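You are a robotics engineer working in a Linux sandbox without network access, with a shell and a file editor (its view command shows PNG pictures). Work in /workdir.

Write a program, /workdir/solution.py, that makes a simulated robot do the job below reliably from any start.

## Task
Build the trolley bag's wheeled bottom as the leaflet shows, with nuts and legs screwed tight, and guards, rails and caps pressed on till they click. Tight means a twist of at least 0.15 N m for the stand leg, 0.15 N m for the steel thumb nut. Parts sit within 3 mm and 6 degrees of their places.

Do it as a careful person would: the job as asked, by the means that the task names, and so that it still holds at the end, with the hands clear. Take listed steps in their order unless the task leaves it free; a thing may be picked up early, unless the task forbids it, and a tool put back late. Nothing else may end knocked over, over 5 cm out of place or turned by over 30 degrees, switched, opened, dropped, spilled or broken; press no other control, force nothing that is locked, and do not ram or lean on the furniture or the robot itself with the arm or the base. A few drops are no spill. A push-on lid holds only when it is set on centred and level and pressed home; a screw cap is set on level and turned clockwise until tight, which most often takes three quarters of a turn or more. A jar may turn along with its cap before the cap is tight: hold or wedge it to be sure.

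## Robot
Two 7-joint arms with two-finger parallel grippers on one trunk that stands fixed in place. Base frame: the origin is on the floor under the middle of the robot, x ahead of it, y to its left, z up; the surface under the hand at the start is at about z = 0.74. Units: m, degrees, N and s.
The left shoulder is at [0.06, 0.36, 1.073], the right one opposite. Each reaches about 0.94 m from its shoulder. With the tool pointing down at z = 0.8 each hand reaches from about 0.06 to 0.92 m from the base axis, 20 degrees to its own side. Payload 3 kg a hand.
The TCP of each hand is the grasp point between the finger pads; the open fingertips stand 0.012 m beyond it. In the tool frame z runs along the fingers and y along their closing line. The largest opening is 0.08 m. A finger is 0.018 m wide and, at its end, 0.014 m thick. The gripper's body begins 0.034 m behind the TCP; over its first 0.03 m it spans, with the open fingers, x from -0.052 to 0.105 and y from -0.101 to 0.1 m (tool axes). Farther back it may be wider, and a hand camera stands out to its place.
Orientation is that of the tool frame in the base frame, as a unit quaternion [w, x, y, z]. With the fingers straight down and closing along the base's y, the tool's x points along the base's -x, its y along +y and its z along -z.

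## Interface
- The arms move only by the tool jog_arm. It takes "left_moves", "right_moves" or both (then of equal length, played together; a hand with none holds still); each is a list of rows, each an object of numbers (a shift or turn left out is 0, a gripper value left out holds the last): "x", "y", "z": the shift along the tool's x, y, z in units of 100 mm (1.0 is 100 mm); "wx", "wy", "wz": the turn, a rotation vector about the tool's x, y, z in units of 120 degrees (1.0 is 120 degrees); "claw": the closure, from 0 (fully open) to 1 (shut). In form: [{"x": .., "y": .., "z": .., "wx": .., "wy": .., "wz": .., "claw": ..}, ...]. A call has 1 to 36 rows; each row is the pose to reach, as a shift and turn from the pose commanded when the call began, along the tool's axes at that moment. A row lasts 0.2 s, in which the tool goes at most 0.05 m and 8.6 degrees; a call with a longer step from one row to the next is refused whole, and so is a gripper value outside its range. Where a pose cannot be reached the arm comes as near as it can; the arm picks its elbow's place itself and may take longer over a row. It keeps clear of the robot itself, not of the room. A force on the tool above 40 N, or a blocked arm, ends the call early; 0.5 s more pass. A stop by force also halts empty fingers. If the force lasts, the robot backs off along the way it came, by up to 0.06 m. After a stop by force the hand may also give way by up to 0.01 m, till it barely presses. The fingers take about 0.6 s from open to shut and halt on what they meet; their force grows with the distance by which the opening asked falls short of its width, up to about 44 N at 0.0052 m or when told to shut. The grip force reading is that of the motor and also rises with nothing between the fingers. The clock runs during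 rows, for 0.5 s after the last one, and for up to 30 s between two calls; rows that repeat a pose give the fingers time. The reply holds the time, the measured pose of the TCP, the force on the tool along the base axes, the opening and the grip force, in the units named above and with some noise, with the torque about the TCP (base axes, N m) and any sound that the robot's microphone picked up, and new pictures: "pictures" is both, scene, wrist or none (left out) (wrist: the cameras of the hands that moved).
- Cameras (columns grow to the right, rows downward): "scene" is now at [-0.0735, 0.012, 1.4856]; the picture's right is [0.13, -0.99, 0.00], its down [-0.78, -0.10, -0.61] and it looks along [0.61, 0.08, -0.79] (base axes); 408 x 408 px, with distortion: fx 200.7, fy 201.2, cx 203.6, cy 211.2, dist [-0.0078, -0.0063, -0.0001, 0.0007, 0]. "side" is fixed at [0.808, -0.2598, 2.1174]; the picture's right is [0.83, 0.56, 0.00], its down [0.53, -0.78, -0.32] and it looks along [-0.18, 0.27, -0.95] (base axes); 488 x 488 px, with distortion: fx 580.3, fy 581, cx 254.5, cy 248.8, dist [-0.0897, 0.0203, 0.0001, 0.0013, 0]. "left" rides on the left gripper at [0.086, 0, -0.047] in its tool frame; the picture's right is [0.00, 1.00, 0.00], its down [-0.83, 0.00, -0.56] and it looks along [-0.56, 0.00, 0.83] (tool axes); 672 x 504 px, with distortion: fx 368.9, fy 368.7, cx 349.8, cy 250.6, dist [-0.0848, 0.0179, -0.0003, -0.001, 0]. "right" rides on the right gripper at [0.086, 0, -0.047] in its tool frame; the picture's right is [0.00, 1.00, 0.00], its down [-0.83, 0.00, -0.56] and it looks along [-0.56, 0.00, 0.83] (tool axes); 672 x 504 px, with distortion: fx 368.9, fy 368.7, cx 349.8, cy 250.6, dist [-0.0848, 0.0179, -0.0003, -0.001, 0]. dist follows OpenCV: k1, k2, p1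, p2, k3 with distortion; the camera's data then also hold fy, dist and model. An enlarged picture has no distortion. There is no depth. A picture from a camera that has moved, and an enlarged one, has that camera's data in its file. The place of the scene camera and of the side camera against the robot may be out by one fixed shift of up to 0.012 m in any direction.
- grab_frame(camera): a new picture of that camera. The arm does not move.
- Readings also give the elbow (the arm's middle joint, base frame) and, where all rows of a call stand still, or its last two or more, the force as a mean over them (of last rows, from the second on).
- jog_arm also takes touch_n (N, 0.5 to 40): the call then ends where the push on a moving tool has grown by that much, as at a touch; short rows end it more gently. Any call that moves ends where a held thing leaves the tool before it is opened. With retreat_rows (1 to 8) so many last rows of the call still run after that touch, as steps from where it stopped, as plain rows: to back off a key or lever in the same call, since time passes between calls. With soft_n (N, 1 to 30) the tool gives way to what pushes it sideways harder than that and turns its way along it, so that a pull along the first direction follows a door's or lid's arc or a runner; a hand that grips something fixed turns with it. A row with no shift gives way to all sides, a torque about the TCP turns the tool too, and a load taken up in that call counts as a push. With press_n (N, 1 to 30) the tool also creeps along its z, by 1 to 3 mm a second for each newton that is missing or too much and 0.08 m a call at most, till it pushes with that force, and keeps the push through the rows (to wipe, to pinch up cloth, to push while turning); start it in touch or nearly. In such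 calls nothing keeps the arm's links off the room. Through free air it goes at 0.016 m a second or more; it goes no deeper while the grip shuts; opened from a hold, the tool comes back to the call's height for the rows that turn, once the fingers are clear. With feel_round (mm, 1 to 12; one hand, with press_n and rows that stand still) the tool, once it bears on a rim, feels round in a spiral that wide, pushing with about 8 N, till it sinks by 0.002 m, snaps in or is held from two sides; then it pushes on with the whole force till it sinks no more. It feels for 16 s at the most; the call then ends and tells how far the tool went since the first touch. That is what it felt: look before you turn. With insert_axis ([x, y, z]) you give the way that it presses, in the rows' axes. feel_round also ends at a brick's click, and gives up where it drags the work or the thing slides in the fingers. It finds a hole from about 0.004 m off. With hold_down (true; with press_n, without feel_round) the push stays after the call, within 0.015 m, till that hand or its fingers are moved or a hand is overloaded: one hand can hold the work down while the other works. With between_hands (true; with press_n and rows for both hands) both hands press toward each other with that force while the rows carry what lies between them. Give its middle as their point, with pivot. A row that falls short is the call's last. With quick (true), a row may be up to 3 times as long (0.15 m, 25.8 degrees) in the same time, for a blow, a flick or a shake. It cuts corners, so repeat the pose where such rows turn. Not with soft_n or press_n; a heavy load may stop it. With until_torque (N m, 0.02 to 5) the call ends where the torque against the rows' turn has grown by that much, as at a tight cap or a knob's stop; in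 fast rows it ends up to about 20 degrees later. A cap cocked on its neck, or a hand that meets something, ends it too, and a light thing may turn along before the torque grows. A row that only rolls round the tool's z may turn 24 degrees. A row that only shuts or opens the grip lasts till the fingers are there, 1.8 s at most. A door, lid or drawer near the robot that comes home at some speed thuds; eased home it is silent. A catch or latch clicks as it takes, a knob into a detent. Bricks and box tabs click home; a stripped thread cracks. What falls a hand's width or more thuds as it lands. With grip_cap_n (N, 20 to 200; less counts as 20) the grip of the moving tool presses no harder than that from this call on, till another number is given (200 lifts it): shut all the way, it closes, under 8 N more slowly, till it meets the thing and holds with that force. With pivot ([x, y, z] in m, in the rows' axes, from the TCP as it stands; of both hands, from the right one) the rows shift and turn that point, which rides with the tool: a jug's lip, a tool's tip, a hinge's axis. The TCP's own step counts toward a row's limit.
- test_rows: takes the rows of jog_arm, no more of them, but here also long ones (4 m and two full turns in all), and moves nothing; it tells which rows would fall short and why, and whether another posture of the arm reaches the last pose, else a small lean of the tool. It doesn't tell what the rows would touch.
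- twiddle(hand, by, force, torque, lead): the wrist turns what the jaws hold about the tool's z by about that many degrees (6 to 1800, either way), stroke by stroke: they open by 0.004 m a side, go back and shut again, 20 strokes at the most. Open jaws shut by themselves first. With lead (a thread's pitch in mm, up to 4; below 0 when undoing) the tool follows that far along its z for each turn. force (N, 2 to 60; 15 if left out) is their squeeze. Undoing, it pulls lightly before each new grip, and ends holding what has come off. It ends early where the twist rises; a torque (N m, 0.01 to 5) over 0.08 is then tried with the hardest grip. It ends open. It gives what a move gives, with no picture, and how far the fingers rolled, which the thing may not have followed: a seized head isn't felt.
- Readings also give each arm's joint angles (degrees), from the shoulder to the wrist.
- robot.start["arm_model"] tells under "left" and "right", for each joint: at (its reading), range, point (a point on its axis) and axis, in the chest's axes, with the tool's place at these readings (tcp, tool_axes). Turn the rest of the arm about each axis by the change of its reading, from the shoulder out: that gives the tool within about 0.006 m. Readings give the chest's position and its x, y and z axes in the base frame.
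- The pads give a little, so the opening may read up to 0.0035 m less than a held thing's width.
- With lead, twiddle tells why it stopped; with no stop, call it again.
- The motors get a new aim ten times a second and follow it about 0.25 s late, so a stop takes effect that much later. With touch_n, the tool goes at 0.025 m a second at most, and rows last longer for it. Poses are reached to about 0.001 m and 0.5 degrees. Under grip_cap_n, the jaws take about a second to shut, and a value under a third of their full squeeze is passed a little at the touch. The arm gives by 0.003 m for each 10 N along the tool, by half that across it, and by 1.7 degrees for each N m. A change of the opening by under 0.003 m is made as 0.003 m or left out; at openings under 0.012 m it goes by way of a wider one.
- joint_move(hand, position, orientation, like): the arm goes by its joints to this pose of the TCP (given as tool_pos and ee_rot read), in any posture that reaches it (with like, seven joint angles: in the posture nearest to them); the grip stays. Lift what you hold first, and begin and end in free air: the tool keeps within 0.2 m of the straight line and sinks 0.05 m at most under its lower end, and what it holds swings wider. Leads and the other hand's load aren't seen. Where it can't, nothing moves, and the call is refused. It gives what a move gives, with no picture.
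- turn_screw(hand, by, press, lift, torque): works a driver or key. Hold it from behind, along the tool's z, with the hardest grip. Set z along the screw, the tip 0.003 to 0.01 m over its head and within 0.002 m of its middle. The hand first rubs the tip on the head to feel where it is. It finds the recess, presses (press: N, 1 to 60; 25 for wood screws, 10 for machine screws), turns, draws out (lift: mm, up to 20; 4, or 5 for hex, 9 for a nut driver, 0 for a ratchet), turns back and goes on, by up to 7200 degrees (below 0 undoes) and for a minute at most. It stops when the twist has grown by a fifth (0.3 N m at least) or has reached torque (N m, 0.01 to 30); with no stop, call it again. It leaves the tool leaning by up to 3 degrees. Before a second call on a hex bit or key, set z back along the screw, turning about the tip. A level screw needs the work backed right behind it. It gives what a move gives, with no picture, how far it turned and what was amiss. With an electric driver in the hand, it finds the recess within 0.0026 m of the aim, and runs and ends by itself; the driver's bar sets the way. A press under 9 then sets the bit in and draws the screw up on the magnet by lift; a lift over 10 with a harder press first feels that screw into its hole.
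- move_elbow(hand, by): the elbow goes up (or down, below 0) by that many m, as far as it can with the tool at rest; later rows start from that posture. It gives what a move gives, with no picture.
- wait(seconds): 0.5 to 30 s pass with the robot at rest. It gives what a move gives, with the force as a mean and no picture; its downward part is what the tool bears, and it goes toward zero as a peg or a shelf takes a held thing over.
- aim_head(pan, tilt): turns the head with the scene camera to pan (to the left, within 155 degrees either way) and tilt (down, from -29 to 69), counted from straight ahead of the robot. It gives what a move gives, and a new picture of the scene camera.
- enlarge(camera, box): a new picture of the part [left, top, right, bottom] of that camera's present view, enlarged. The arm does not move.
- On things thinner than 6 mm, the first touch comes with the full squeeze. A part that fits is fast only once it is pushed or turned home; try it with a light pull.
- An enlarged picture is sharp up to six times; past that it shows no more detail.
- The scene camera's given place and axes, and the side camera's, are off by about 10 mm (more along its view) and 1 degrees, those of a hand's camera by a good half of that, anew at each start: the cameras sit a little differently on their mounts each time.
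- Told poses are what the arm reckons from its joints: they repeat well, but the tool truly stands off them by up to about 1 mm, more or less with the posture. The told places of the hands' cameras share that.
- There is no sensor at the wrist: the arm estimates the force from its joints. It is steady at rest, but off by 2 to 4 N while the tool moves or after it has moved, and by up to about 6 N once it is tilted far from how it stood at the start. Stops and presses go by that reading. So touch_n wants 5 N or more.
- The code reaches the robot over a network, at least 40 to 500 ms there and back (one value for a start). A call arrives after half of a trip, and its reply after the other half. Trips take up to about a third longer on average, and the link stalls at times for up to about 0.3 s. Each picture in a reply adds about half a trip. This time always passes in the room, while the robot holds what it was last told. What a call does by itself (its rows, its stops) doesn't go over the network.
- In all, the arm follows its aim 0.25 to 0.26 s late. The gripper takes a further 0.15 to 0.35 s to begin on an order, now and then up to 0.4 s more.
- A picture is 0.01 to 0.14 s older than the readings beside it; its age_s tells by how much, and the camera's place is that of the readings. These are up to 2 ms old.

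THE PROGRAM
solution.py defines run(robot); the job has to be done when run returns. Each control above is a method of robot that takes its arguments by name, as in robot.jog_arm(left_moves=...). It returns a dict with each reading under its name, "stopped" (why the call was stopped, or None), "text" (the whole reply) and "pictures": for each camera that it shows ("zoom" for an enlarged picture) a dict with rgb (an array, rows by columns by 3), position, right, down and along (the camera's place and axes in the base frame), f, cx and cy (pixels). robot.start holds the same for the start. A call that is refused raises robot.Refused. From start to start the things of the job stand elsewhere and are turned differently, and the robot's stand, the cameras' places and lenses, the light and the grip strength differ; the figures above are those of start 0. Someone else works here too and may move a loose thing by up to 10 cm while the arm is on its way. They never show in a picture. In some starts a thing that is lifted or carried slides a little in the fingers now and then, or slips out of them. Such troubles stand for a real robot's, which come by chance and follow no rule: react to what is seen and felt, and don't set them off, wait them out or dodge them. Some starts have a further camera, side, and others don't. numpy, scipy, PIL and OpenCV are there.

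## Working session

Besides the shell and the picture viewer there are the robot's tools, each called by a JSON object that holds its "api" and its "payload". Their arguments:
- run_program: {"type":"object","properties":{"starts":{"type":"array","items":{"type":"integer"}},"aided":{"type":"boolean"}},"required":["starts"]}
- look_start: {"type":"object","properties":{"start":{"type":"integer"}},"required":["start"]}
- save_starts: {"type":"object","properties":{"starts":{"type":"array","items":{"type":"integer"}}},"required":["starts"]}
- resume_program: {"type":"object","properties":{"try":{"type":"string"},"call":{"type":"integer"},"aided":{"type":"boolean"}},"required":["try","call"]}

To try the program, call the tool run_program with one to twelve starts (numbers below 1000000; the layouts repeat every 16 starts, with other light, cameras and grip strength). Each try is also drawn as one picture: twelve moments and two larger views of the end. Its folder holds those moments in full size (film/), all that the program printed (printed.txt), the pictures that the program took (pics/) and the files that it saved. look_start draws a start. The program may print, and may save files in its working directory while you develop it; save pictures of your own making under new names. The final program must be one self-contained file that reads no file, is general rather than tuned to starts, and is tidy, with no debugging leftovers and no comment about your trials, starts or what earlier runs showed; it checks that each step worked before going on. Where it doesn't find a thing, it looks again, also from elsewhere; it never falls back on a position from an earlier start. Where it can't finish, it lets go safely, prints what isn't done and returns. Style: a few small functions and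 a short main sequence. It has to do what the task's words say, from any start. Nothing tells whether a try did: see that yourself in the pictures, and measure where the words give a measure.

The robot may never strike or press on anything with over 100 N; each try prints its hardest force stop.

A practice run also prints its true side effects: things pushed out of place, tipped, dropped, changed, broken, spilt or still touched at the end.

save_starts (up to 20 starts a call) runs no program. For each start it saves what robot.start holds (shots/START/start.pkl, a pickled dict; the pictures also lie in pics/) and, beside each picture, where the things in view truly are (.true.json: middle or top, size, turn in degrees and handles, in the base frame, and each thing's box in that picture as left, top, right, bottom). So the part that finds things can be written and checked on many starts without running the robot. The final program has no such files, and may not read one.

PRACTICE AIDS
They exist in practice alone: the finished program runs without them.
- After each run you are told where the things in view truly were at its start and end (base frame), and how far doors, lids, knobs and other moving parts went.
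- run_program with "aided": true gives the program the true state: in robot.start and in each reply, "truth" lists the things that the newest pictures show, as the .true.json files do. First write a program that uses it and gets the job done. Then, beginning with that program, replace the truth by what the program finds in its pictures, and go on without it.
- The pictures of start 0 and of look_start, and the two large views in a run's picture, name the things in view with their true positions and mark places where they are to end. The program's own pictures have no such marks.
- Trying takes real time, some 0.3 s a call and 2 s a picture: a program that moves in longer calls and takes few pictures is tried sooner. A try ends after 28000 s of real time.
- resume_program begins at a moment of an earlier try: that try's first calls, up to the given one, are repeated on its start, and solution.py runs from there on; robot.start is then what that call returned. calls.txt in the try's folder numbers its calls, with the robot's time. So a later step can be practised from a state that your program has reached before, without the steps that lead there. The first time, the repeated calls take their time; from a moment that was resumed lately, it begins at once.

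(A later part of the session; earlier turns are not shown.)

```bash
cd /workdir; cat src/c_vision.py
```

```text
# ---------------------------------------------------------------- seeing

# Colours as (log red/green, log blue/green), counted from the colour of the mat.
COLOURS = {"mat": (0, 0), "board": (0.52, -0.07), "grey": (0.35, 0.17), "red": (1.2, 0.23), "orange": (0.95, -0.42),
           "teal": (-0.25, 0.2), "yellow": (0.5, -0.8)}
WIDE = (14, 12, 9, 6, 4, 3, 2, 2)
LEVEL = TABLE + 12 * MM
LEAFLET_SLOPE = 1.75
CELL = 1.5 * MM
ORIGIN = np.array([0.1, -0.78])
GRID = np.stack(np.meshgrid(np.arange(720), np.arange(1040), indexing="ij"), -1) * CELL + ORIGIN


def cells(points):
    """The grid cells under the points, as an index for any map of the table."""
    ij = np.rint((np.asarray(points)[..., :2] - ORIGIN) / CELL).astype(int).clip(0, np.array(GRID.shape[:2]) - 1)
    return ij[..., 0], ij[..., 1]


def disc(radius):
    return cv2.getStructuringElement(cv2.MORPH_ELLIPSE, (2 * round(radius / CELL) + 1,) * 2)


def grown(mask, by):
    """A mask with its border moved out, or in for a length below 0."""
    return (cv2.dilate if by > 0 else cv2.erode)(mask.astype(np.uint8), disc(abs(by))) > 0


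def blur(image, sigma):
    return cv2.GaussianBlur(image.astype(np.float32), (0, 0), sigma)


def octant(normals):
    """Which of the eight directions of the edge maps lies nearest to each normal."""
    return np.rint(np.arctan2(normals[:, 1], normals[:, 0]) * 8 / np.pi).astype(int) % 8


def camera_pose(picture):
    T = shift(*picture["position"])
    T[:3, :3] = Rotation.from_matrix(np.c_[picture["right"], picture["down"], picture["along"]]).as_matrix()
    return T


class View:
    """A picture with its camera's pose, and the things (shape, pose) known to stand in front of others."""

    def __init__(self, picture, screens=()):
        self.pose = self.told = camera_pose(picture)
        self.focal = np.array([picture["f"], picture["fy"]])
        self.centre, self.distortion = np.array([picture["cx"], picture["cy"]]), picture["dist"]
        self.screens = list(screens)
        self.rgb = picture["rgb"]
        self.image = blur(np.sqrt(self.rgb + 10.0), 0.8)
        self.grain = 2 * np.median(norm(self.image[:, 2:] - self.image[:, :-2], axis=2)) + 0.1

    @property
    def eye(self):
        return self.pose[:3, 3]

    def behind(self, things):
        """The same view with more things in front."""
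        view = copy(self)
        view.screens = self.screens + things
        return view

    def unscreened(self):
        view = copy(self)
        view.screens = []
        return view

    def pixels(self, points):
        """Where points given in the camera's axes appear."""
        x, y = (points[:, :2] / points[:, 2:].clip(MM)).clip(-1.3, 1.3).T
        k1, k2, p1, p2, _ = self.distortion
        r = x * x + y * y
        g = 1 + k1 * r + k2 * r * r
        bent = np.c_[x * g + 2 * p1 * x * y + p2 * (r + 2 * x * x), y * g + 2 * p2 * x * y + p1 * (r + 2 * y * y)]
        return bent * self.focal + self.centre

    def project(self, points):
        return self.pixels(apply(inv(self.pose), points))

    def inside(self, uv):
        return ((uv > 2) & (uv < np.array(self.rgb.shape[1::-1]) - 3)).all(-1)

    def outline(self, shape, T):
        """The edge points of a thing that show: in its own axes, as pixels, their normals and lengths."""
        i = shape.visible(apply(inv(T), self.eye))
        for other, S in self.screens:
            i = i[~other.hides(apply(inv(S) @ T, shape.points[i]), apply(inv(S), self.eye), 1.2 * MM)]
        uv = self.project(apply(T, shape.points[i]))
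        along = 10 * (self.project(apply(T, shape.points[i] + shape.spans[i] / 10)) - uv)
        length = norm(along, axis=1) + 1e-9
        keep = self.inside(uv)
        return shape.points[i][keep], uv[keep], (along[:, ::-1] * (-1, 1) / length[:, None])[keep], length[keep]

    def edges(self, uv, normal, reach):
        """How far along each normal the nearest strong edge lies, and its clearness from 0 to 1."""
        if not len(uv):
            return np.zeros(0), np.zeros(0)
        k = np.arange(-reach - 1, reach + 1.01, 0.5)
        at = (uv[:, None] + k[:, None] * normal[:, None]).astype(np.float32)
        line = cv2.remap(self.image, at, None, cv2.INTER_CUBIC, borderMode=cv2.BORDER_REPLICATE)
        g = norm(line[:, 2:] - line[:, :-2], axis=2)
        peak = (g[:, 1:-1] >= g[:, 2:]) & (g[:, 1:-1] > g[:, :-2])
        j = np.argmax(peak * np.sqrt(g[:, 1:-1]) * np.exp(-(k[2:-2] / reach) ** 2), 1) + 1
        a, b, c = (g[np.arange(len(uv)), j + d] for d in (-1, 0, 1))
        offset = k[j + 1] + (0.25 * (a - c) / np.minimum(a - 2 * b + c, -1e-6)).clip(-0.5, 0.5)
        return offset, peak.any(1) * b * b / (b * b + self.grain ** 2)

    def agreement(self, shape, T, ends=False):
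        """The share of a thing's outline that the picture bears out, and that outline's length in pixels.

        With ends, only the edges count that run across most others, as a long thing's ends do.
        """
        _, uv, normal, length = self.outline(shape, T)
        if ends:
            length = length * (normal @ np.linalg.eigh(normal.T * length @ normal)[1][:, 0]) ** 4
        offset, clear = self.edges(uv, normal, 2)
        return length @ (clear * np.exp(-offset ** 2 / 1.5)) / (length.sum() + (1 if ends else 10)), length.sum()

    def slopes(self):
        """The square of the picture's slope at each pixel, in each of eight directions."""
        gx, gy = (cv2.Sobel(self.image, -1, *d, scale=1 / 8) for d in ((1, 0), (0, 1)))
        return np.float32([np.sum((gx * x + gy * y) ** 2, 2) for x, y, _ in ring(1, 0, n=16)[:8]])

    @cached_property
    def edge_maps(self):
        """How clear an edge each pixel shows, by direction."""
        return np.array([blur(g / (g + 4 * self.grain ** 2), 1) for g in self.slopes()])

    def unexplained_edges(self, cell):
        """Coarser edge maps, in cells of so many pixels, that leave out the edges of the known things."""
        slopes = self.slopes()
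        top = slopes.max(0) + 1e-9
        clear = top / (top + self.grain ** 2)
        for shape, T in self.screens:
            _, uv, normal, length = self.unscreened().outline(shape, T)
            half = normal[:, ::-1] * (1, -1) * length[:, None] / 2
            cv2.polylines(clear, np.rint(np.stack([uv - half, uv + half], 1)).astype(np.int32), False, 0, 5)
        spread = np.ones((2 * cell + 1,) * 2)
        maps = [blur(cv2.dilate(clear * (g / top) ** 3, spread), 0.7 * cell)[::cell, ::cell] for g in slopes]
        return maps - 0.5 * np.mean(maps, 0)

    def slide(self, shape, T, reach, across=(0, 0, 1)):
        """The pose shifted in a plane, by up to reach pixels, to where its outline fits best."""
        _, uv, normal, length = self.outline(shape, T)
        maps, votes = np.pad(self.edge_maps, ((0,), (reach,), (reach,))), np.zeros((2 * reach + 1,) * 2)
        for (u, v), k, w in zip(np.rint(uv).astype(int), octant(normal), length):
            votes += w * maps[k, v:v + len(votes), u:u + len(votes)]
        step = (np.array(np.unravel_index(votes.argmax(), votes.shape))[::-1] - reach) * votes.any()
        sight = apply(T, shape.middle) - self.eye
        moved = sight + self.pose[:3, :2] @ (step / self.focal) * (sight @ self.pose[:3, 2])
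        return shift(*moved * (sight @ across) / (moved @ across) - sight) @ T

    def colour_map(self, white, z):
        """The colour's index (-1 where unseen) and the brightness of each cell of the plane at height z."""
        logs = np.log(blur(self.rgb, 0.9) + 6)
        chroma = logs[..., [0, 2]] - logs[..., 1:2] - white
        index = np.argmin([norm(chroma - c, axis=2) for c in COLOURS.values()], 0).astype(np.float32)
        for shape, T in self.screens:
            for solid in shape.solids:
                polygon = cv2.convexHull(self.project(apply(T, solid)).astype(np.int32))
                cv2.fillConvexPoly(index, polygon, -1)
                cv2.polylines(index, [polygon], True, -1, 7)
        at = self.project(np.c_[GRID.reshape(-1, 2), np.full(GRID.size // 2, z)]).reshape(GRID.shape).astype(np.float32)
        return (cv2.remap(index, at, None, cv2.INTER_NEAREST, borderValue=-1),
                cv2.remap(logs.mean(2), at, None, cv2.INTER_LINEAR))


def mat_colour(view):
    """The chroma of the green mat in this camera, which serves as its white balance."""
    logs = np.log(blur(view.rgb, 1.5) + 6).reshape(-1, 3)
    chroma = logs[:, [0, 2]] - logs[:, 1:2]
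    centre = np.array([-0.38, -0.12])
    for radius in (0.25, 0.15, 0.1):
        near = norm(chroma - centre, axis=1) < radius
        centre = np.median(chroma[near], 0) if near.any() else centre
    return centre


def adjust(sights, spread, reaches):
    """Fits numbers x, each within about its spread, till shapes lie on the pictures' edges.

    sights(x) lists triples of a view, a shape and that shape's pose in the camera's axes.
    """
    spread = np.asarray(spread, float)
    x = np.zeros(len(spread))
    for reach in reaches:
        found = []
        for view, shape, T in sights(x):
            points, uv, normal, length = view.outline(shape, view.pose @ T)
            offset, clear = view.edges(uv, normal, reach)
            found.append((points, uv + offset[:, None] * normal, normal, clear * np.minimum(length, 5) / 5))

        def misses(x):
            return np.concatenate([np.sum((view.pixels(apply(T, points)) - edge) * normal, 1)
                                   for (view, _, T), (points, edge, normal, _) in zip(sights(x), found)])

        miss = misses(x)
        slope = np.stack([(misses(x + 1e-3 * d) - miss) * 1e3 for d in np.diag(spread)], 1)
        step = np.zeros(len(x))
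        for scale in (reach, reach / 2, reach / 4):
            weight = np.concatenate([f[3] for f in found]) / (1 + ((miss + slope @ step) / scale) ** 2) / scale ** 2
            step = -np.linalg.solve(slope.T * weight @ slope + np.eye(len(x)), slope.T * weight @ miss + x / spread)
        x = x + step * spread
    return x


def fit(shape, T, views, spread, reaches=(5, 4, 3, 2, 2), axes=None):
    """The pose near T that matches the views best; spread: mm along, then degrees about, the axes."""
    axes = shift(*apply(T, shape.middle)) if axes is None else axes

    def moved(x):
        return axes @ twist(x) @ inv(axes) @ T

    spread = np.r_[np.array(spread[:3]) * MM, np.radians(spread[3:])] + 1e-6
    return moved(adjust(lambda x: [(v, shape, inv(v.pose) @ moved(x)) for v in views], spread, reaches))


def support(view, shape, T):
    """A view's agreement with a pose, allowing for the millimetre by which the camera's told place may be off."""
    T = fit(shape, T, [view], (1, 1, 1, 0, 0, 0), (3, 2))
    ends, length = view.agreement(shape, T, ends=True)
    return min(view.agreement(shape, T)[0], ends + 0.1 if length > 20 else 1)


def best_fit(shape, starts, view, spread, reaches=WIDE, axes=None):
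    """The best of the fits from several starts, and its agreement; the first start is favoured."""
    poses = [fit(shape, T, [view], spread, reaches, axes) for T in starts]
    shares = np.array([view.agreement(shape, T)[0] for T in poses])
    k = np.argmax(shares + 0.06 * (np.arange(len(poses)) == 0))
    return poses[k], shares[k]


def levelled(T):
    """The nearest pose whose z axis is upright."""
    return shift(*T[:3, 3]) @ turn("z", heading(T))


def hand_eye(views, base):
    """The error of a hand camera's mount, and the base's pose, from views of the base and the open fingers."""
    marks = np.array([(*p, 0) for p in LEG_STUDS + CRADLE_STUDS]) * MM
    x, seen, base = np.zeros(12), [], levelled(base)
    spread = np.array([0.006] * 3 + [0.01] * 3 + [0.02] * 3 + [1e-5, 1e-5, 0.05])

    def misses(x):
        rows = [(apply(v.told @ twist(x[:6]) @ T, marks) - apply(base @ twist(x[6:]), marks)) / norm(T[:3, 3]) / 0.002
                for v, T in seen]
        return np.r_[np.ravel(rows), x / spread]

    for view in views:
        view.pose = view.told @ twist(x[:6])
        T = fit(BASE, view.slide(BASE, base @ twist(x[6:]), 30), [view], (10, 10, 10, 0.7, 0.7, 2), WIDE)
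        seen.append((view, inv(view.pose) @ T))
        x = least_squares(misses, x, x_scale=spread, loss="soft_l1").x

    def sights(d):
        error = twist(x[:6] + d[:6])
        return ([(v, BASE, inv(v.told @ error) @ base @ twist(x[6:] + d[6:])) for v in views]
                + [(v.unscreened(), PADS, inv(CAMERA @ error)) for v in views])

    x = x + adjust(sights, spread, (6, 4, 3, 2, 2))
    return twist(x[:6]), base @ twist(x[6:])


def merit(shape, T, views, likely=1):
    """How much outline, in pixels, speaks for a pose."""
    return sum((likely * share - 0.3) * length for share, length in (v.agreement(shape, T) for v in views))


def glimpse(part, view):
    """A part's merit in a single view, in which a long part that looks rolled over seldom is so."""
    return merit(part.shape, part.pose, [view], 1 if part.kind.round or tilt(part.kind, part.pose) < 40 else 0.8)


def resting(shape, roll, yaw, x, y, z):
    """The pose of a shape, rolled about its length and turned, that rests on height z with its middle at x, y."""
    T = turn("z", yaw) @ turn("x", roll)
    return shift(*(x, y) - apply(T, shape.middle)[:2], z - apply(T, shape.corners)[:, 2].min()) @ T


def shadow(shape, T, eye, z, border):
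    """A shape's silhouette on the plane at height z, as a small mask and the grid cell of its corner."""
    solids = [apply(T, s) - eye for s in shape.solids]
    spots = [(eye[:2] + s[:, :2] * (z - eye[2]) / s[:, 2:] - ORIGIN) / CELL for s in solids]
    corner = np.vstack(spots).min(0).astype(int) - border
    mask = np.zeros(np.vstack(spots).max(0).astype(int) - corner + border + 2, np.uint8)
    for s in spots:
        cv2.fillConvexPoly(mask, cv2.convexHull(np.rint((s - corner)[:, ::-1] * 8).astype(np.int32)), 1, 8, 3)
    return mask, corner


def guesses(kind, blob, eye, z, ground):
    """Resting poses of a kind, as (score, pose), whose silhouette covers some of a blob and little else.

    The blob is a map with 1 inside, 0 outside and 0.5 where that cannot be told.
    """
    cell = np.argwhere(blob == 1)
    spot = cell.mean(0) * CELL + ORIGIN
    border = max(3, round(0.1 * np.ptp(kind.shape.corners[:, 1]) / CELL))
    found = []
    for roll in kind.rests:
        tries = []
        for yaw in range(0, 360 if roll % 180 else 1 if kind.round else 180, 10):
            T = resting(kind.shape, roll, yaw, *spot, ground[cells(spot)])
            mask, corner = shadow(kind.shape, T, eye, z, border + 1)
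            if mask.sum() > 2.5 * len(cell):
                continue
            rim = cv2.dilate(mask, disc(border * CELL)) - mask
            low = (cell.min(0) - np.array(mask.shape) // 2).clip(0)
            high = np.maximum(cell.max(0) + np.array(mask.shape) // 2, low + mask.shape)
            window = np.pad(blob, ((0, 300), (0, 300)))[low[0]:high[0], low[1]:high[1]].astype(np.float32)
            score = cv2.matchTemplate(window, np.float32(mask / mask.sum() - rim / rim.sum()), cv2.TM_CCORR)
< truncated lines 316-364 >
...eturn T @ turn("z", np.degrees(np.arctan2(-T[2, 0], T[2, 1])))
    return T


def identify(blob, kinds, view, ground):
    """The part that explains a blob best, or None."""
    tries = [(score, kind, T) for kind in kinds for score, T in guesses(kind, blob, view.eye, LEVEL, ground)]
    least = max([0.45] + [t[0] - 0.2 for t in tries])
    ranked = []
    for score, kind, T in (t for t in tries if t[0] > least):
        leans = [twist((0, 0, 0, *p)) for p in ring(0.4, 0, n=5)] if kind.round and T[2, 2] > 0.9 else []
        for lean in [np.eye(4)] + leans:
            S = fit(kind.shape, about(apply(T, kind.shape.middle), lean) @ T, [view], (4, 4, 2, 8, 8, 8))
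            part = Part(kind, S, view.agreement(kind.shape, S)[0])
            ranked.append((glimpse(part, view) * score, part))
    return max(ranked, key=lambda r: r[0])[1] if ranked else None


def detect(view, mask, unseen, unsure, kinds, ground):
    """The parts of these kinds that show whole in a view, given a mask of their colour on the table."""
    parts, todo = [], blobs(mask, 130 * MM ** 2)
    while todo:
        blob = todo.pop()
        part = identify(np.where(blob, 1, 0.5 * (unseen | unsure)), kinds, view, ground)
        if part and part.trust > 0.35:
            spot = grown(stamp(part.shape, part.pose, view.eye, LEVEL), 2 * CELL)
            parts += [part] if unseen[spot].mean() < 0.08 else []
            todo += blobs(blob & ~spot, 200 * MM ** 2) if spot[blob].mean() > 0.1 else []
    return parts


def facings(kind):
    """Turns, some 20 degrees apart, that show a kind from all its sides."""
    for polar in range(0, 181, 15 if kind.round else 20):
        n = 1 if kind.round else int(9 * np.sin(np.radians(polar))) + 1
        yield from (turn("x", polar) @ turn("z", k * 180 / n) for k in range(n))


def hunches(kind, point, view, reach):
    """Rough poses, turned in any way and within reach of a point, ranked by the unexplained edges along them."""
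    shape, sight, found = kind.shape, point - view.eye, []
    scale = view.focal[0] / (sight @ view.pose[:3, 2])
    cell = max(2, round(norm(np.ptp(shape.corners, axis=0)) * scale / 50))
    n = round(reach * scale / cell)
    windows = sliding_window_view(np.pad(view.unexplained_edges(cell), ((0,), (n,), (n,))), (2 * n + 1,) * 2, (1, 2))
    likely = np.exp(-0.5 * np.add.outer(*[np.linspace(-1, 1, 2 * n + 1) ** 2] * 2))
    for side in facings(kind):
        i = shape.visible(shape.middle + norm(sight) * side[2, :3])
        i = i[np.linspace(0, len(i) - 1, 100).astype(int)]
        for spin in range(0, 360, 10):
            T = shift(*point) @ toward((0, 0, -1), sight) @ turn("z", spin) @ side @ shift(*-shape.middle)
            uv = view.project(apply(T, shape.points[i]))
            normal = (view.project(apply(T, shape.points[i] + shape.spans[i])) - uv)[:, ::-1] * (-1, 1)
            u, v = np.rint(uv / cell).astype(int).clip(0, np.array(windows.shape[2:0:-1]) - 1).T
            length = np.float32(norm(normal, axis=1))
            votes = likely * np.tensordot(length / length.sum(), windows[octant(normal), v, u], 1)
            step = (np.array(np.unravel_index(votes.argmax(), votes.shape))[::-1] - n) * cell / scale
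            found.append((votes.max(), about(view.eye, toward(sight, sight + view.pose[:3, :2] @ step)) @ T))
    return [T for _, T in sorted(found, key=lambda f: -f[0])]


def search(kind, point, views, reach):
    """Poses, turned in any way, at which two views may show a part of this kind within reach of a point."""
    for view, other in (views[:2], views[1::-1]):
        bare = view.unscreened()
        poses = [fit(kind.shape, T, [bare], (5, 5, 15, 10, 10, 10), WIDE[1:6])
                 for T in hunches(kind, point, view, reach)[:120]]
        for T in sorted(poses, key=lambda T: -merit(kind.shape, T, [bare]))[:8]:
            sight = T[:3, 3] - view.eye
            T = other.slide(kind.shape, T, 40, np.cross(sight, np.cross(sight, T[:3, 3] - other.eye)))
            yield fit(kind.shape, T, views, (5, 5, 8, 10, 10, 10), WIDE)


def sunk(shape, T, other, S, depth=3 * MM):
    """Whether much of one thing would lie within another."""
    return other.holds(apply(inv(S) @ T, shape.points), depth).mean() > 0.1


def raise_relief(heights, shape, T):
    """Enters the upper side of a shape into a map of heights."""
    for solid, planes in zip(shape.solids, shape.planes):
        i, j = cells(apply(T, solid))
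        window = np.s_[i.min():i.max() + 1, j.min():j.max() + 1]
        p = planes @ inv(T)
        z = -(GRID[window] @ p[:, :2].T + p[:, 3] - 0.3 * MM) / np.where(abs(p[:, 2]) < 1e-6, 1e-6, p[:, 2])
        top, bottom = z[..., p[:, 2] > -1e-6].min(2), z[..., p[:, 2] <= -1e-6].max(2)
        heights[window] = np.maximum(heights[window], np.where(top > bottom, top - 0.3 * MM, 0))


class Bench:
    """What is known of the table: the base, the boards, the loose parts and those that are mounted."""

    def __init__(self, base):
        self.put_base(base)
        self.loose, self.mounted = [], []
        self.let_go = {kind: [] for kind in KINDS.values()}  # the places where parts have left a hand
        self.mat, self.board = np.zeros((2, *GRID.shape[:2]), bool)

    def built(self):
        """The base and the mounted parts as (shape, pose); the latter keep their own poses in the base's axes."""
        return [(BASE, self.base)] + [(p.shape, self.base @ p.pose) for p in self.mounted]

    def things(self, without=None):
        return self.built() + [(p.shape, p.pose) for p in self.loose if p is not without]

    def lying(self, kind):
        return [p for p in self.loose if p.kind is kind]

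    def lost(self, kind):
        """Whether a part of this kind is neither mounted nor clearly seen."""
        return sum(p.trust > 0.55 for p in self.lying(kind)) < self.missing(kind)

    def missing(self, kind):
        return sum(p.kind is kind for p in leaflet()) - sum(p.kind is kind for p in self.mounted)

    def put_base(self, base):
        self.base = shift(z=TABLE + BASE_HEIGHT - base[2, 3]) @ levelled(base)

    def follow_base(self, view):
        """Measures the loose base again, with all that is on it; False where the view does not bear it out."""
        shape, spread = joined([(s, inv(self.base) @ T) for s, T in self.built()]), (2, 2, 0.5, 0.1, 0.1, 1)
        base, share = best_fit(shape, [self.base], view, spread)
        hidden = view.agreement(shape, base)[1] < 100
        if share < (0.53 if self.mounted else 0.65) and not hidden:
            turned = [about(view.tool[:3, 3], turn("z", a)) @ self.base for a in (0, -2, 2, -4, 4, -7, -10)]
            base, share = best_fit(shape, [base] + [view.slide(shape, T, 40) for T in turned], view, spread, WIDE[3:])
        log("base", (untwist(inv(self.base) @ base) * (1e3, 1e3, 1e3, 57, 57, 57)).round(1), np.round(view.agreement(shape, base), 2))  #DEV
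        record("base", SHELL, self.base, [view.behind(self.built()[1:])])  #DEV
        if share > 0.4:
            self.put_base(base)
        return share > 0.4 or hidden

    def gap(self, seat, view):
        """How many mm above its seat a view shows a part to stand; None where it does not stand there."""
        lifts = [shift(z=z * MM) for z in np.linspace(0, seat.kind.lead, 4)]
        self.follow_base(view.behind([(seat.shape, lift @ self.base @ seat.pose) for lift in lifts[::3]]))
        place, view = self.base @ seat.pose, view.behind(self.built())
        pose, share = best_fit(seat.shape, [lift @ place for lift in lifts], view, (0.3, 0.3, 2, 0.5, 0.5, 0.5), WIDE[2:])
        off = (pose - place)[:3, 3] / MM
        record("check", seat.kind, pose, [view])  #DEV
        log("gap", seat.kind.name, off.round(1), (untwist(inv(place) @ pose)[3:] * 57).round(1), np.round(view.agreement(seat.shape, pose), 2))  #DEV
        upright = norm(untwist(inv(place) @ pose)[3:]) < np.radians(5)
        return off[2] if share > 0.45 and norm(off[:2]) < 2.5 and upright and off[2] > -2.5 else None

    def likeliest(self, kind, poses, views):
        """The part at the pose that the views bear out best, trusted as far as the weakest of those that show it."""
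        shape, poses = kind.shape, list(poses)
        pose = max(poses, key=lambda T: (not any(sunk(shape, T, *thing) for thing in [(DESK, np.eye(4)), *self.built()]),
                                         merit(shape, T, views)))
        shows = [v for v in views if v.agreement(shape, pose)[1] > 0.3 * v.unscreened().agreement(shape, pose)[1]]
        return Part(kind, pose, min(support(view, shape, pose) for view in shows) if len(shows) > 1 else 0)

    def enter(self, part):
        """Lists a part that has been measured, in place of whatever was thought to lie there."""
        def clashes(p):
            pair = (p.shape, p.pose), (part.shape, part.pose)
            return norm(p.middle - part.middle) < 6 * MM or any(sunk(*a, *b, 1.5 * MM) for a, b in (pair, pair[::-1]))

        self.loose = [p for p in self.loose if not clashes(p)] + [part]

    def footprint(self, shape, T):
        return stamp(shape, T, T[:3, 3] + (0, 0, 99), TABLE)

    def boards(self):
        return [hull(blob) for blob in blobs(grown(grown(self.board & self.on_mat(), -3 * MM), 3 * MM), 0.02)]

    def on_mat(self):
        return hull(grown(self.mat, -4 * MM))

    def clutter(self):
        """Where something other than the kit, such as the leaflet, stands on the mat."""
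        free = np.any([self.mat, *self.boards(), grown(self.footprint(BASE, self.base), 15 * MM)], 0)
        other = grown(grown(~free & self.on_mat(), 6 * MM), -6 * MM)
        large = grown(grown(other, -45 * MM), 62 * MM) & grown(grown(other, -10 * MM), 14 * MM)
        return np.any([np.zeros_like(large), *map(hull, blobs(large, 0))], 0)

    def ground(self):
        """The height of what a loose part would lie on, cell by cell."""
        return np.where(self.footprint(BASE, self.base), self.base[2, 3], TABLE + BOARD_HEIGHT * np.any(self.boards(), 0))

    def heights(self, without=None):
        """The height of everything on the table, cell by cell."""
        clutter = self.clutter()
        depth = cv2.dilate(np.cumsum(clutter, 0, np.float32), np.ones((1, 41))) * CELL
        heights = self.ground() + clutter * (LEAFLET_SLOPE * (depth - 8 * MM)).clip(0.02, 0.3)
        for shape, T in self.things(without):
            raise_relief(heights, shape, T)
        return heights

    def colours(self, view, white):
        """The view's colour map; the mat and the boards that it shows are remembered."""
        index, light = view.colour_map(white, LEVEL)
        seen = {name: index == k for k, name in enumerate(COLOURS)}
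        self.mat |= blur(seen["mat"], 2) > 0.6
        self.board |= (blur(seen["board"], 2) > 0.6) & ~self.covered(view)
        return seen, index < 0, light

    def covered(self, view, but=None):
        """Where the mounted parts show in a view's map, but for those of one colour."""
        spots = [stamp(p.shape, self.base @ p.pose, view.eye, LEVEL) for p in self.mounted if p.kind.colour != but]
        return grown(sum(spots, np.zeros(self.mat.shape, np.uint8)) > 0, 3 * MM)

    def near(self, point, without=None, reach=0.13):
        """The things that may hide some of what lies at a point."""
        return [(s, T) for s, T in self.things(without) if s is BASE or norm(T[:3, 3] - point) < reach]

    def candidates(self, view, white, margin):
        """The cells that a view does not show, and by colour those where a loose part may be and those in doubt."""
        seen, unseen, light = self.colours(view, white)
        unseen |= norm(GRID - view.eye[:2], axis=2) > 1.15 * (view.eye[2] - LEVEL)
        base, clutter = stamp(BASE, self.base, view.eye, LEVEL) > 0, self.clutter()
        covered, rim = self.covered(view), grown(base, 3 * MM) & ~grown(base, -12 * MM)
        for blob in blobs(~(seen["mat"] | seen["board"] | unseen | covered | grown(base, 10 * MM)), 0.003):
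            clutter |= blob & (clutter[blob].mean() > 0.3)
        beyond = cv2.distanceTransform(np.uint8(~self.on_mat()), cv2.DIST_L2, 3) * CELL
        free = (beyond < margin) & ~grown(clutter, 4 * MM) & ~unseen
        coloured = self.covered(view, but="grey")
        masks = {name: (mask & free & ~coloured, covered) for name, mask in seen.items()}
        grey = seen["grey"] & free & ~rim & ~covered
        grey = grey & ~base & (beyond == 0) | standing_out(light, grey & base) | standing_out(light, grey & (beyond > 0))
        masks["grey"] = grey, covered | rim
        return unseen, masks

    def strangers(self, view, white, kind):
        """Where a view shows something unknown of about a kind's colour and size, on the mat or beside it."""
        known = [stamp(p.shape, p.pose, view.eye, LEVEL) for p in self.loose if p.trust > 0.55]
        mask = self.candidates(view, white, 0.25)[1][kind.colour][0] & ~grown(sum(known, np.zeros(self.mat.shape)) > 0, 3 * MM)
        sizes = np.sort(np.ptp(kind.shape.corners, axis=0))
        return [GRID[blob].mean(0) for blob in blobs(grown(grown(mask, -CELL), CELL), 0.15 * sizes[1] * sizes[2])
                if blob.sum() * CELL ** 2 < 4 * sizes[1] * sizes[2]]

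    def notice(self, view, white):
        """Brings the list of loose parts up to date with a view."""
        unseen, masks = self.candidates(view, white, 0.03)
        rivals, kept, taken = [], [], np.zeros(unseen.shape, bool)
        for part in self.loose:
            spot = stamp(part.shape, part.pose, view.eye, LEVEL) > 0
            if unseen[spot].mean() > 0.08:
                kept.append(part)
                taken |= spot
            else:
                clear = view.behind(self.near(part.middle, part))
                pose = fit(part.shape, part.pose, [clear], (3, 3, 1, 3, 3, 3))
                rivals.append(Part(part.kind, pose, clear.agreement(part.shape, pose)[0]))
        wanted = [k for k in KINDS.values() if self.missing(k)]
        for colour, (mask, unsure) in masks.items():
            alike = [k for k in wanted if k.colour == colour]
            if alike:
                rivals += detect(view.behind(self.built()[1:]), mask & ~taken, unseen, unsure, alike, self.ground())
        for part, old in product(rivals, self.loose):
            if part.kind is old.kind and norm(part.middle - old.middle) < 0.012:
                part.pose = facing(part.kind, part.pose, old.pose)
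        for part in sorted(rivals, key=lambda p: -glimpse(p, view)):
            spot = stamp(part.shape, part.pose, view.eye, LEVEL) > 0
            if part.trust > 0.35 and taken[spot].mean() < 0.4:
                kept.append(part)
                taken |= spot
        ranked = [sorted((p for p in kept if p.kind is k), key=lambda p: -p.trust) for k in wanted]
        self.loose = [p for parts in ranked for n, p in enumerate(parts) if n < self.missing(p.kind) or p.trust > 0.55]
```

```bash
cd /workdir; cat src/d_motion.py src/z_dev.py; cat t49.py t52.py e21.py
```

```text
# ---------------------------------------------------------------- moving

PLAIN_POSTURE = [-34, -25, 0, 150, 0, 55, -14]


class Trouble(Exception):
    """A step has failed; it may be tried again after a new look."""


def tool_pose(position, yaw, pitch=0, roll=0):
    return shift(*position) @ turn("z", yaw) @ turn("y", pitch) @ turn("x", roll) @ DOWN


class Arm:
    """One arm with its hand camera. Poses are in the bench's axes, which calibration ties to the arm's own."""

    def __init__(self, robot, side):
        self.robot, self.side = robot, side
        self.sign = 1 if side == "left" else -1
        self.reading = robot.start
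        self.frame, self.sag, self.mount_error = np.eye(4), np.eye(4), np.eye(4)
        self.white, self.other, self.clicked = None, None, False
        self.rest = tool_pose((0.36, 0.56 * self.sign, 1.0), 20 * self.sign)

    def read(self, name):
        return self.reading[f"{self.side}_{name}"]

    @property
    def pose(self):
        T = shift(*self.read("tool_pos"))
        T[:3, :3] = Rotation.from_quat(np.roll(self.read("ee_rot"), -1)).as_matrix()
        return self.sag @ self.frame @ T

    @property
    def shoulder(self):
        return self.frame[:3, 3] + (0.06, 0.36 * self.sign, 1.073)

    @property
    def opening(self):
        return self.read("grip_width")

    def holds(self, width):
        """Whether the shut fingers stand as on a thing of this width in mm."""
        return abs(self.opening / MM - width + 0.8) < 2.2

    def at(self, T):
        miss = untwist(inv(self.pose) @ T)
        return norm(miss[:3]) < 0.02 and norm(miss[3:]) < 0.1

    def bearing(self, point):
        return np.degrees(np.arctan2(point[..., 1] - self.shoulder[1], point[..., 0] - self.shoulder[0]))

    def angles(self, T):
        """Yaw, pitch and roll of tool poses, the yaw counted within the wrist's range."""
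        yaw, pitch, roll = np.degrees([np.arctan2(-T[..., 1, 0], -T[..., 0, 0]), np.arcsin(T[..., 2, 0]),
                                       np.arctan2(T[..., 2, 1], -T[..., 2, 2])])
        middle = self.bearing(T[..., :3, 3]) - 45 * self.sign
        return np.array([middle + (yaw - middle + 180) % 360 - 180, pitch, roll])

    def wrist(self, T, upward=1):
        """The middle of the wrist at tool poses; it stands out from the tool's axis toward the shoulder."""
        axis = T[..., :3, 2]
        top = T[..., :3, 3] - 0.207 * axis
        way = (self.shoulder - top) * (1, 1, upward)
        return top + 0.088 * unit(way - np.sum(way * axis, -1, keepdims=True) * axis)

    def bend(self, T):
        """The angle of the wrist's middle joint at tool poses, with the elbow up."""
        reach = self.wrist(T, upward=0) - self.shoulder
        d = norm(reach, axis=-1)
        forearm = np.arcsin(-reach[..., 2] / d) + np.arccos(((d * d + 0.0476) / (0.7856 * d)).clip(-1, 1))
        outward = np.arctan2(np.sum(T[..., :2, 2] * unit(reach[..., :2]), -1), -T[..., 2, 2])
        return 78 - np.degrees(forearm + outward)

    def strain(self, T):
        """How awkward tool poses are: 0 is easy, and over 1 is out of reach."""
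        stretch = norm(self.wrist(T) - self.shoulder, axis=-1)
        spin = abs(self.angles(T)[0] - self.bearing(T[..., :3, 3]) + 45 * self.sign)
        spin = spin + (angle(T[..., :3, 2], (0, 0, -1)) - 10).clip(0, 40)
        from_other_arm = norm(T[..., :2, 3] - 0.207 * T[..., :2, 2] - (0.25, -0.49 * self.sign), axis=-1)
        return np.max([(stretch - 0.66) / 0.055, (0.3 - stretch) / 0.1, (spin - 110) / 45, (-10 - self.bend(T)) / 16,
                       (0.3 - from_other_arm) / 0.1], 0).clip(0)

    def rows(self, poses):
        rows = []
        for T in poses:
            v = untwist(inv(self.pose) @ T)
            rows.append(dict(zip(("x", "y", "z", "wx", "wy", "wz"), [*v[:3] * 10, *np.degrees(v[3:]) / 120])))
        return rows

    def call(self, control, **arguments):
        try:
            self.reading = {**self.reading, **control(**arguments)}
        except self.robot.Refused as refusal:
            raise Trouble(f"the {self.side} arm refuses a move ({refusal})") from refusal
        self.clicked |= any(sound in self.reading["text"].partition("heard")[2] for sound in ("snap", "click"))

    def jog(self, rows, **options):
        """Plays rows and returns why they were stopped, or None."""
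        self.call(self.robot.jog_arm, **{f"{self.side}_moves": rows}, **options)
        note(self, rows, options)  #DEV
        return self.reading["stopped"]

    def line(self, start, end, step=0.045):
        """Poses from start to end, near enough to one another to serve as rows."""
        a, b = np.r_[start[:3, 3], self.angles(start)], np.r_[end[:3, 3], self.angles(end)]
        n = int(max(norm(b[:3] - a[:3]) / step, np.abs(b[3:] - a[3:]).sum() / 8)) + 1
        return [tool_pose(p[:3], *p[3:]) for p in np.linspace(a, b, n + 1)[1:]]

    def path(self, corners, step=0.045):
        return [T for a, b in zip((self.pose, *corners), corners) for T in self.line(a, b, step)]

    def go(self, *corners, step=0.045, **options):
        """Moves along straight lines through the corners; returns why it was stopped, or None."""
        path = self.path(corners, step)
        for _ in range(8):
            stopped = self.jog(self.rows(path[:21]), **options)
            if stopped or len(path) <= 21:
                return stopped
            path = self.path(path[21:22], step) + path[22:]
        return "it does not get there"

    def settle(self, T):
        """Takes up what a move has left undone; the arm moves in whole mm along the base's axes."""
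        for _ in range(3):
            miss = (T[:3, 3] - self.pose[:3, 3]) / MM
            step = np.where(abs(miss) > 0.6, np.rint(miss), 0) * MM
            aim = (T if norm(untwist(inv(self.pose) @ T)[3:]) > 0.01 else self.pose).copy()
            aim[:3, 3] = self.pose[:3, 3] + step
            if np.allclose(aim, self.pose) or self.go(aim):
                break
        return norm(self.pose[:3, 3] - T[:3, 3]) < 2 * MM

    def route(self, T):
        """The corners of the easier way to T: straight there, or with the hand upright while it turns."""
        middle = (self.pose[:3, 3] + T[:3, 3]) / 2
        ways = [T], [tool_pose(middle, self.angles(S)[0]) for S in (self.pose, T)] + [T]
        return min(ways, key=lambda way: max(1, self.strain(np.array(self.path(way))).max()))

    def travel(self, T, height):
        """Goes up to the height, across, and down to T, once the other arm is out of the way."""
        self.other.park()
        if self.go(*(shift(z=max(0, height - S[2, 3])) @ S for S in (self.pose, *self.route(T))), T):
            raise Trouble(f"the {self.side} arm was stopped on its way")

    def grip(self, opening):
        self.jog([{"claw": float(np.clip(1 - opening / 0.08, 0, 1))}])

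    def look(self, screens=()):
        """A new picture. The camera's told place is steadier than the tool's, so the tool's is tied to it."""
        self.call(self.robot.grab_frame, camera=self.side)
        view = View(self.reading["pictures"][self.side])
        view.told = self.frame @ view.told
        view.pose = view.told @ self.mount_error
        view.tool = view.told @ inv(CAMERA)
        self.sag = shift(*view.tool[:3, 3] - self.pose[:3, 3]) @ self.sag
        view.screens = [(fingers(self.opening, 4 if self.white is None else 0.5), view.tool), *screens]
        keep(self, view)  #DEV
        return view

    def vantage(self, target, distance, pitch=25, swing=0):
        """An easy tool pose from which the camera sees the target, as nearly in the way asked as can be."""
        poses = []
        for lean, more in product((pitch, pitch - 12, pitch - 25, pitch - 40, 45), (0, 30, -30)):
            T = tool_pose((0, 0, 0), self.bearing(target) + swing + more, lean)
            poses.append(shift(*target - apply(T @ CAMERA, (0, -0.12 * distance, distance))) @ T)
        return min(poses, key=lambda T: max(self.strain(T), 0.7))

    def twisted(self):
        """Whether the upper arm or the forearm has wound up on the way."""
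        return max(map(abs, self.read("joint angles")[2:5:2])) > 45

    def parked(self):
        return self.at(self.rest)

    def park(self):
        """Takes the hand out of the way, and there lets a twisted arm go back to its plain posture."""
        with suppress(Trouble):
            if not self.parked():
                self.go(shift(z=max(0, 0.93 - self.pose[2, 3])) @ self.pose, self.rest)
            if self.twisted() or not self.parked():
                orientation = np.roll(Rotation.from_matrix(self.rest[:3, :3]).as_quat(), 1)
                self.call(self.robot.joint_move, hand=self.side, position=self.rest[:3, 3].tolist(),
                          orientation=orientation.tolist(), like=PLAIN_POSTURE)
                note(self, [], {"joint_move": 1})  #DEV

def overlay(v,items,sc=2,crop=None,gain=1.3):
    im=cv2.resize((255*(v.rgb[...,::-1]/255.)**(1/gain)).astype(np.uint8),None,fx=sc,fy=sc,interpolation=cv2.INTER_CUBIC)
    allp=[np.zeros((0,2))]
    for sh,T,*txt in items:
        uv=(v.outline(sh,T)[1]+0.5)*sc-0.5; allp.append(uv)
        for p in uv: cv2.circle(im,(int(p[0]*16),int(p[1]*16)),10,(0,255,255),-1,cv2.LINE_AA,4)
        if txt and len(uv): cv2.putText(im,txt[0],tuple(int(a) for a in uv.min(0)),0,0.45,(255,255,255),1)
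    a=np.vstack(allp)
    if crop is not None and len(a):
        lo=np.maximum(a.min(0)-crop,0).astype(int); hi=(a.max(0)+crop).astype(int)
        im=im[lo[1]:hi[1],lo[0]:hi[0]]
    return im

import pickle as _pk
np.set_printoptions(suppress=True,linewidth=200,legacy='1.25')
LOG=[]; SHOTS=[0]; TAG=['']; HOME={}
def log(*a):
    with open('log.txt','a') as f: print(*a,file=f)
def note(arm,rows,options):
    r=arm.reading
    extra=[l[:260] for l in r['text'].split('\n') if l and not l.startswith(('left_','right_','left j','right j','chest','head','time'))]
    log('   .',r['time_s'],arm.side[0],len(rows),options or '',(arm.pose[:3,3]*1e3).round(1),arm.angles(arm.pose).round(1),arm.read('contact_force'),arm.read('wrist_torque')[2],arm.opening,'J',*np.rint(arm.read('joint angles')).astype(int),'E',round(arm.read('elbow')[2],2),*extra)
def keep(arm,view):
    SHOTS[0]+=1; p=dict(arm.reading['pictures'][arm.side]); p.update(side=arm.side,frame=arm.frame,mount_error=arm.mount_error,tool=arm.pose,opening=arm.opening,white=arm.white,tag=TAG[0])
    view.n=SHOTS[0]; _pk.dump(p,open(f'p{SHOTS[0]:03d}.pkl','wb')); log('   picture',SHOTS[0],TAG[0])
def reload(path):
    p=_pk.load(open(path,'rb')); v=View(p); v.told=p['frame']@v.told; v.pose=v.told@p['mount_error']; v.tool=p['tool']; v.opening=p['opening']; v.p=p
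    return v

def dump(name,arms,bench,**more):
    d=dict(arms={a.side:(a.frame,a.sag,a.mount_error,a.white,0) for a in arms},base=bench.base,mat=np.packbits(bench.mat),board=np.packbits(bench.board),
      loose=[(p.kind.name,p.pose,p.trust) for p in bench.loose],mounted=[(p.kind.name,p.pose,p.trust) for p in bench.mounted],time=max(a.reading['time_s'] for a in arms),**more)
    _pk.dump(d,open(f'state_{name}.pkl','wb')); log('STATE',name,d['time'])
def restore(d,robot):
    arms=[Arm(robot,s) for s in ('right','left')]; arms[0].other,arms[1].other=arms[::-1]
    for a in arms: a.frame,a.sag,a.mount_error,a.white,_=d['arms'][a.side]
    b=Bench(d['base']); b.mat,b.board=(np.unpackbits(d[k])[:b.mat.size].reshape(b.mat.shape)>0 for k in('mat','board'))
    b.loose,b.mounted=([Part(KINDS[n],T,t) for n,T,t in d[k]] for k in('loose','mounted'))
    return arms,b
NAMES={id(k.shape):n for n,k in {**KINDS,'base':SHELL}.items()}
def record(what,kind,pose,views):
    with open('obs.pkl','ab') as f: _pk.dump((what,kind.name,pose,[(v.n,[(NAMES[id(s)],T) for s,T in v.screens if id(s) in NAMES]) for v in views]),f)
def observations(run):
    out=[]
    with open(f'/workdir/runs/{run}/obs.pkl','rb') as f:
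        while f.peek(1): out.append(_pk.load(f))
    return out
def revive(run,n,screens=()):
    v=reload(f'/workdir/runs/{run}/p{n:03d}.pkl'); v.n=n; v.screens=[(fingers(v.opening,.5),v.told@inv(CAMERA))]+[({**KINDS,'base':SHELL}[k].shape,T) for k,T in screens]; return v
# t49.py RUN:s0:s1 compact log between states
import sys,re,os
DEF=os.environ.get('R','033')
for a in sys.argv[1:]:
    run,s0,s1=(a.split(':')+[a.split(':')[-1]])[:3]; L=open(f'runs/{DEF}_start{run}/log.txt' if run.isdigit() else f'runs/{run}/log.txt').read().split('\n'); st=-1; out=[]; pic=0
    for l in L:
        if l.startswith('STATE'): st=int(l.split()[1])
        if l.startswith('   picture'): pic=int(l.split()[1])
        if int(s0)<=st<=int(s1):
            w=l.split(); V=[','.join(str(round(float(x))) for x in m.replace(',',' ').split()) for m in re.findall(r'\[([-\d\. e,]+)\]',l)]
            if l.startswith('measure'): t=l.split(']')[1].split(); out.append(f"p{pic}m({V[0]} t{float(t[0]):.0f} {t[1]})")
            if l.startswith('hunt'): t=l.split(']')[2].split(); out.append(f"p{pic}H({V[1]} t{t[0]} {t[1]})")
            if l.startswith('cost') and w[1]=='inf': out.append(f'c(s{w[5]} f{w[7]} n{w[8]})')
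            if l.startswith('INJECT'): out.append(f'INJ@p{pic}')
            if l.startswith('taken'): out.append('take')
            if l.startswith(('lowered','felt')): out.append(l[0]+V[0].split(',')[2])
            if l.startswith(('tight','loose')): out.append(w[0])
            if l.startswith('gap'): out.append('g'+V[0].split(',')[2])
            if l.startswith('TROUBLE') and 'injected' not in l: out.append('T:'+' '.join(w[-3:]))
    o=[]
    for x in out:
        if x=='take' and o and o[-1][0]=='g': continue
        if not(o and o[-1]==x): o.append(x)
    print(a,' '.join(o)[:int(os.environ.get('N',600))])
# t52.py run:name:p0:p1 -> truth of that kind seen in these pictures
import pickle,sys
for a in sys.argv[1:]:
    r,name,p0,p1=a.split(':'); r=f'025_start{r}' if r.isdigit() else r
    f=open(f'/workdir/runs/{r}/truth.pkl','rb'); S={}
    while f.peek(1):
        n,t=pickle.load(f)
        if int(p0)<=n<=int(p1):
            for x in t or []:
                if name in x['name']: S.setdefault((tuple(round(c*1000/3)*3 for c in x['centre']),round(x['tilt']/3)*3),[]).append(n)
    print(a,*[f'{k[0]} t{k[1]} p{v[:4]}' for k,v in S.items()],sep=' | ')

# fault injection: drops
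_hover=hover; _done=set(); _rng=[None]; _off=[0]
def hover(bench,kind,move,held):
    arm=move.arm
    if _rng[0] is None: _rng[0]=np.random.default_rng(int(abs(bench.base[0,3])*1e7)%100000)
    rng=_rng[0]; key=len(bench.mounted)
    if key not in _done and (move.final or rng.random()<0.4):
        _done.add(key)
        if rng.random()<(0.55 if kind.colour=='grey' else 0.4):
            arm.go(above(arm.pose,0.02))
            T=shift(z=(kind.lead+22)*MM)@bench.base@move.goal@inv(held); load=apply(held,kind.shape.points)
            h=min(1.05,floor(bench,[arm.pose,*arm.path(arm.route(T),0.02)],load)+0.015)
            arm.other.park()
            path=arm.path([*(shift(z=max(0,h-S[2,3]))@S for S in (arm.pose,*arm.route(T))),T])
            k=int(rng.random()**0.7*len(path))
            if k>15: arm.jog(arm.rows(path[:k-8])); path=path[k-8:]; k=8
            rows=arm.rows(path[:k+2]); rows[max(0,k-1)]['claw']=max(0,1-(move.grasp.width+8)/80)
            arm.jog(rows); log('INJECT',kind.name,((arm.pose[:3,3]-bench.base[:3,3])*1e3).round()); arm.grip(0)
            arm.call(arm.robot.wait,seconds=2)
            raise Trouble('injected drop')
    return _hover(bench,kind,move,held)
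_keep=keep
def keep(arm,view):
    _keep(arm,view)
    with open('truth.pkl','ab') as f: _pk.dump((SHOTS[0],arm.reading.get('truth')),f)
```

```bash
cd /workdir; N=1500 python3 t49.py 101:5 105:4 111:3; sed -n 310,368p src/c_vision.py
```

```text
101:5 p171m(588,-263,753 t0 0.6) p172m(588,-263,753 t0 0.55) take INJ@p172 g-2 g14 p185m(572,51,773 t0 0.67) p186m(572,51,774 t0 0.72) take l8 g1 loose g1 g0 loose g0 g1 loose g1 loose g1 loose g1 loose g1 loose g1 loose g0 g1 loose g1 g0 loose g1 loose g0 g1 loose g0 loose g1 loose T:not get tight g0 g2 g0 loose g0 loose g0 loose g0 loose g0 loose g0 loose g0 loose g0 loose g0 loose g0 loose g0 loose g0 loose g0 g1 loose g1 g0 loose g1 loose T:not get tight g2 g1 g0 g1 loose g0 g1 loose g0 g1 loose g0 g1 loose g0 g1 loose g0 loose g0 loose g0 loose g0 loose g0 loose g0 loose g0 g1 loose g0 loose g0 loose g0 loose T:not get tight g2 g0 loose g0 loose g0 loose g0 g1 loose g1 g0 loose g0 loose g0 loose g0 g1 loose g0 loose g0 g1 loose g0 loose g1 g0 loose g0 loose g0 loose g0 loose T:not get tight g1 g2 g0 loose g0 loose g0 loose g0 g1 loose g0 g1 loose g0 g1 loose g1 g0 loose g0 g1 loose g0 loose g0 loose g0 loose g0 loose g0 g1 loose g0 loose g1 g0 loose T:not get tight
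105:4 p110m(510,-258,752 t0 0.68) p111m(509,-257,753 t0 0.59) take INJ@p111 g13 g2 p124m(545,-3,773 t0 0.75) p125m(544,-3,774 t0 0.73) take l8 g0 loose g0 loose g0 g1 loose g0 loose g0 loose g0 loose g-1 g0 loose g0 loose g0 loose g-1 g0 loose g0 loose g0 loose g-1 g0 loose g0 loose g0 loose T:not get tight g2 g0 loose g0 loose g0 g1 loose g0 loose g0 loose g-1 g0 loose g0 loose g0 loose g0 g-1 loose g0 loose g0 loose g0 loose g0 loose g0 loose g-1 g0 loose T:not get tight g-1 g0 g-1 g0 loose g0 loose g0 g1 loose g0 g1 loose g0 loose g0 loose g0 loose g1 g0 loose g1 loose g1 loose g1 loose g0 g1 loose g1 loose g2 g1 T:not get tight g0 g2 g0 loose g0 loose g0 loose g-1 g0 loose g0 loose g0 loose g-1 loose g-1 g0 loose g1 g-1 loose g0 g-1 loose g-1 g1 loose g0 loose g0 loose g0 g1 loose g1 loose T:not get tight g0 g1 g0 loose g1 g0 loose g1 loose g1 g0 loose g0 g1 loose g2 g1 loose g1 g2 g1 loose g1 loose g1 loose g1 g0 loose g1 loose g1 T:not get tight
111:3 p138m(738,-393,751 t22 0.57) p139m(738,-393,750 t23 0.51) take INJ@p139 g1 g0 p152m(459,-126,745 t0 0.56) p154m(459,-126,746 t0 0.56) take l8 g0 loose g1 g0 loose g0 g1 loose g1 loose g0 g1 loose g1 loose g0 loose g0 loose g0 g1 loose g0 loose g0 loose g1 g0 loose g0 g1 loose g0 loose g0 loose T:not get tight g-1 g0 g1 loose g0 g1 loose g0 loose g0 loose g0 loose g0 loose g1 g0 loose g0 loose g0 loose g0 loose g0 loose g0 loose g0 g1 loose g0 loose g0 loose T:not get tight g0 g-1 g0 loose g1 g0 loose g0 loose g1 g0 loose g0 g1 loose g1 loose g1 loose g0 loose g1 g0 loose g1 g0 loose g0 loose g1 loose g1 loose g0 g1 loose g0 loose T:not get tight g0 g-1 g0 g1 loose g1 loose g0 loose g1 g0 loose g0 g1 loose g1 g0 loose g0 g1 loose g1 g0 loose g0 g1 loose g0 g1 loose g1 loose g1 g0 loose g0 g1 loose g1 g0 loose g0 T:not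 get tight g0 g-1 g0 loose g1 loose g0 g1 g0 loose g1 loose g0 g1 loose g0 g2 g1 loose g1 g0 loose g0 loose g0 g1 loose g1 loose g1 g0 loose g1 loose g1 T:not get tight
                continue
            rim = cv2.dilate(mask, disc(border * CELL)) - mask
            low = (cell.min(0) - np.array(mask.shape) // 2).clip(0)
            high = np.maximum(cell.max(0) + np.array(mask.shape) // 2, low + mask.shape)
            window = np.pad(blob, ((0, 300), (0, 300)))[low[0]:high[0], low[1]:high[1]].astype(np.float32)
            score = cv2.matchTemplate(window, np.float32(mask / mask.sum() - rim / rim.sum()), cv2.TM_CCORR)
            step = (low + np.unravel_index(score.argmax(), score.shape) - corner) * CELL
            at = spot + step * (eye[2] - apply(T, kind.shape.middle)[2]) / (eye[2] - z)
            tries.append((score.max(), resting(kind.shape, roll, yaw, *at, ground[cells(at)])))
        found += sorted(tries, key=lambda t: -t[0])[:4 if roll % 180 else 2]
    return found


def blobs(mask, least):
    n, labels, stats, _ = cv2.connectedComponentsWithStats(
        cv2.morphologyEx(mask.astype(np.uint8), cv2.MORPH_OPEN, np.ones((2, 2)), anchor=(0, 0)))
    return [labels == k for k in range(1, n) if stats[k, 4] * CELL ** 2 > least]


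def standing_out(light, surface):
    """The cells of a plain surface that are much brighter or darker than it is round about."""
    if not surface.any():
        return surface
    level = np.uint8(40 * np.where(surface, light, np.median(light[surface])))
    return surface & (cv2.absdiff(level, cv2.medianBlur(level, 61)) > 8)


def hull(mask):
    points = cv2.findNonZero(mask.astype(np.uint8))
    return mask if points is None else cv2.fillConvexPoly(mask.astype(np.uint8), cv2.convexHull(points), 1) > 0


def stamp(shape, T, eye, z):
    """A shape's silhouette on the plane at height z, as a map of the whole table."""
    mask, corner = shadow(shape, T, eye, z, 0)
    move = np.float32([[1, 0, corner[1]], [0, 1, corner[0]]])
    return cv2.warpAffine(mask, move, GRID.shape[1::-1], flags=cv2.INTER_NEAREST)


def find_base(view, white):
    """The pose of the base in a view from high up, or None."""
    z = TABLE + BASE_HEIGHT
    mask = grown(grown(view.colour_map(white, z)[0] > list(COLOURS).index("board"), -15 * MM), 15 * MM)
    floor = np.full(mask.shape, z + BASE.corners[:, 2].min())
    poses = [T @ turn("z", flip) for blob in blobs(mask, 0.03) for score, T in guesses(SHELL, blob, view.eye, z, floor)
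             if score > 0.6 for flip in (0, 180)]
    poses = [fit(BASE, T, [view], (20, 20, 10, 0.5, 0.5, 8), WIDE) for T in poses]
    best = max(poses, key=lambda T: merit(BASE, T, [view]), default=None)
    return best if poses and view.agreement(BASE, best)[0] > 0.35 else None


def tidied(kind, T):
    """The same pose, with a round part turned about its axis so that its x axis lies level."""
    if kind.round and abs(T[2, 2]) < 0.9999:
        return T @ turn("z", np.degrees(np.arctan2(-T[2, 0], T[2, 1])))
    return T


def identify(blob, kinds, view, ground):
```

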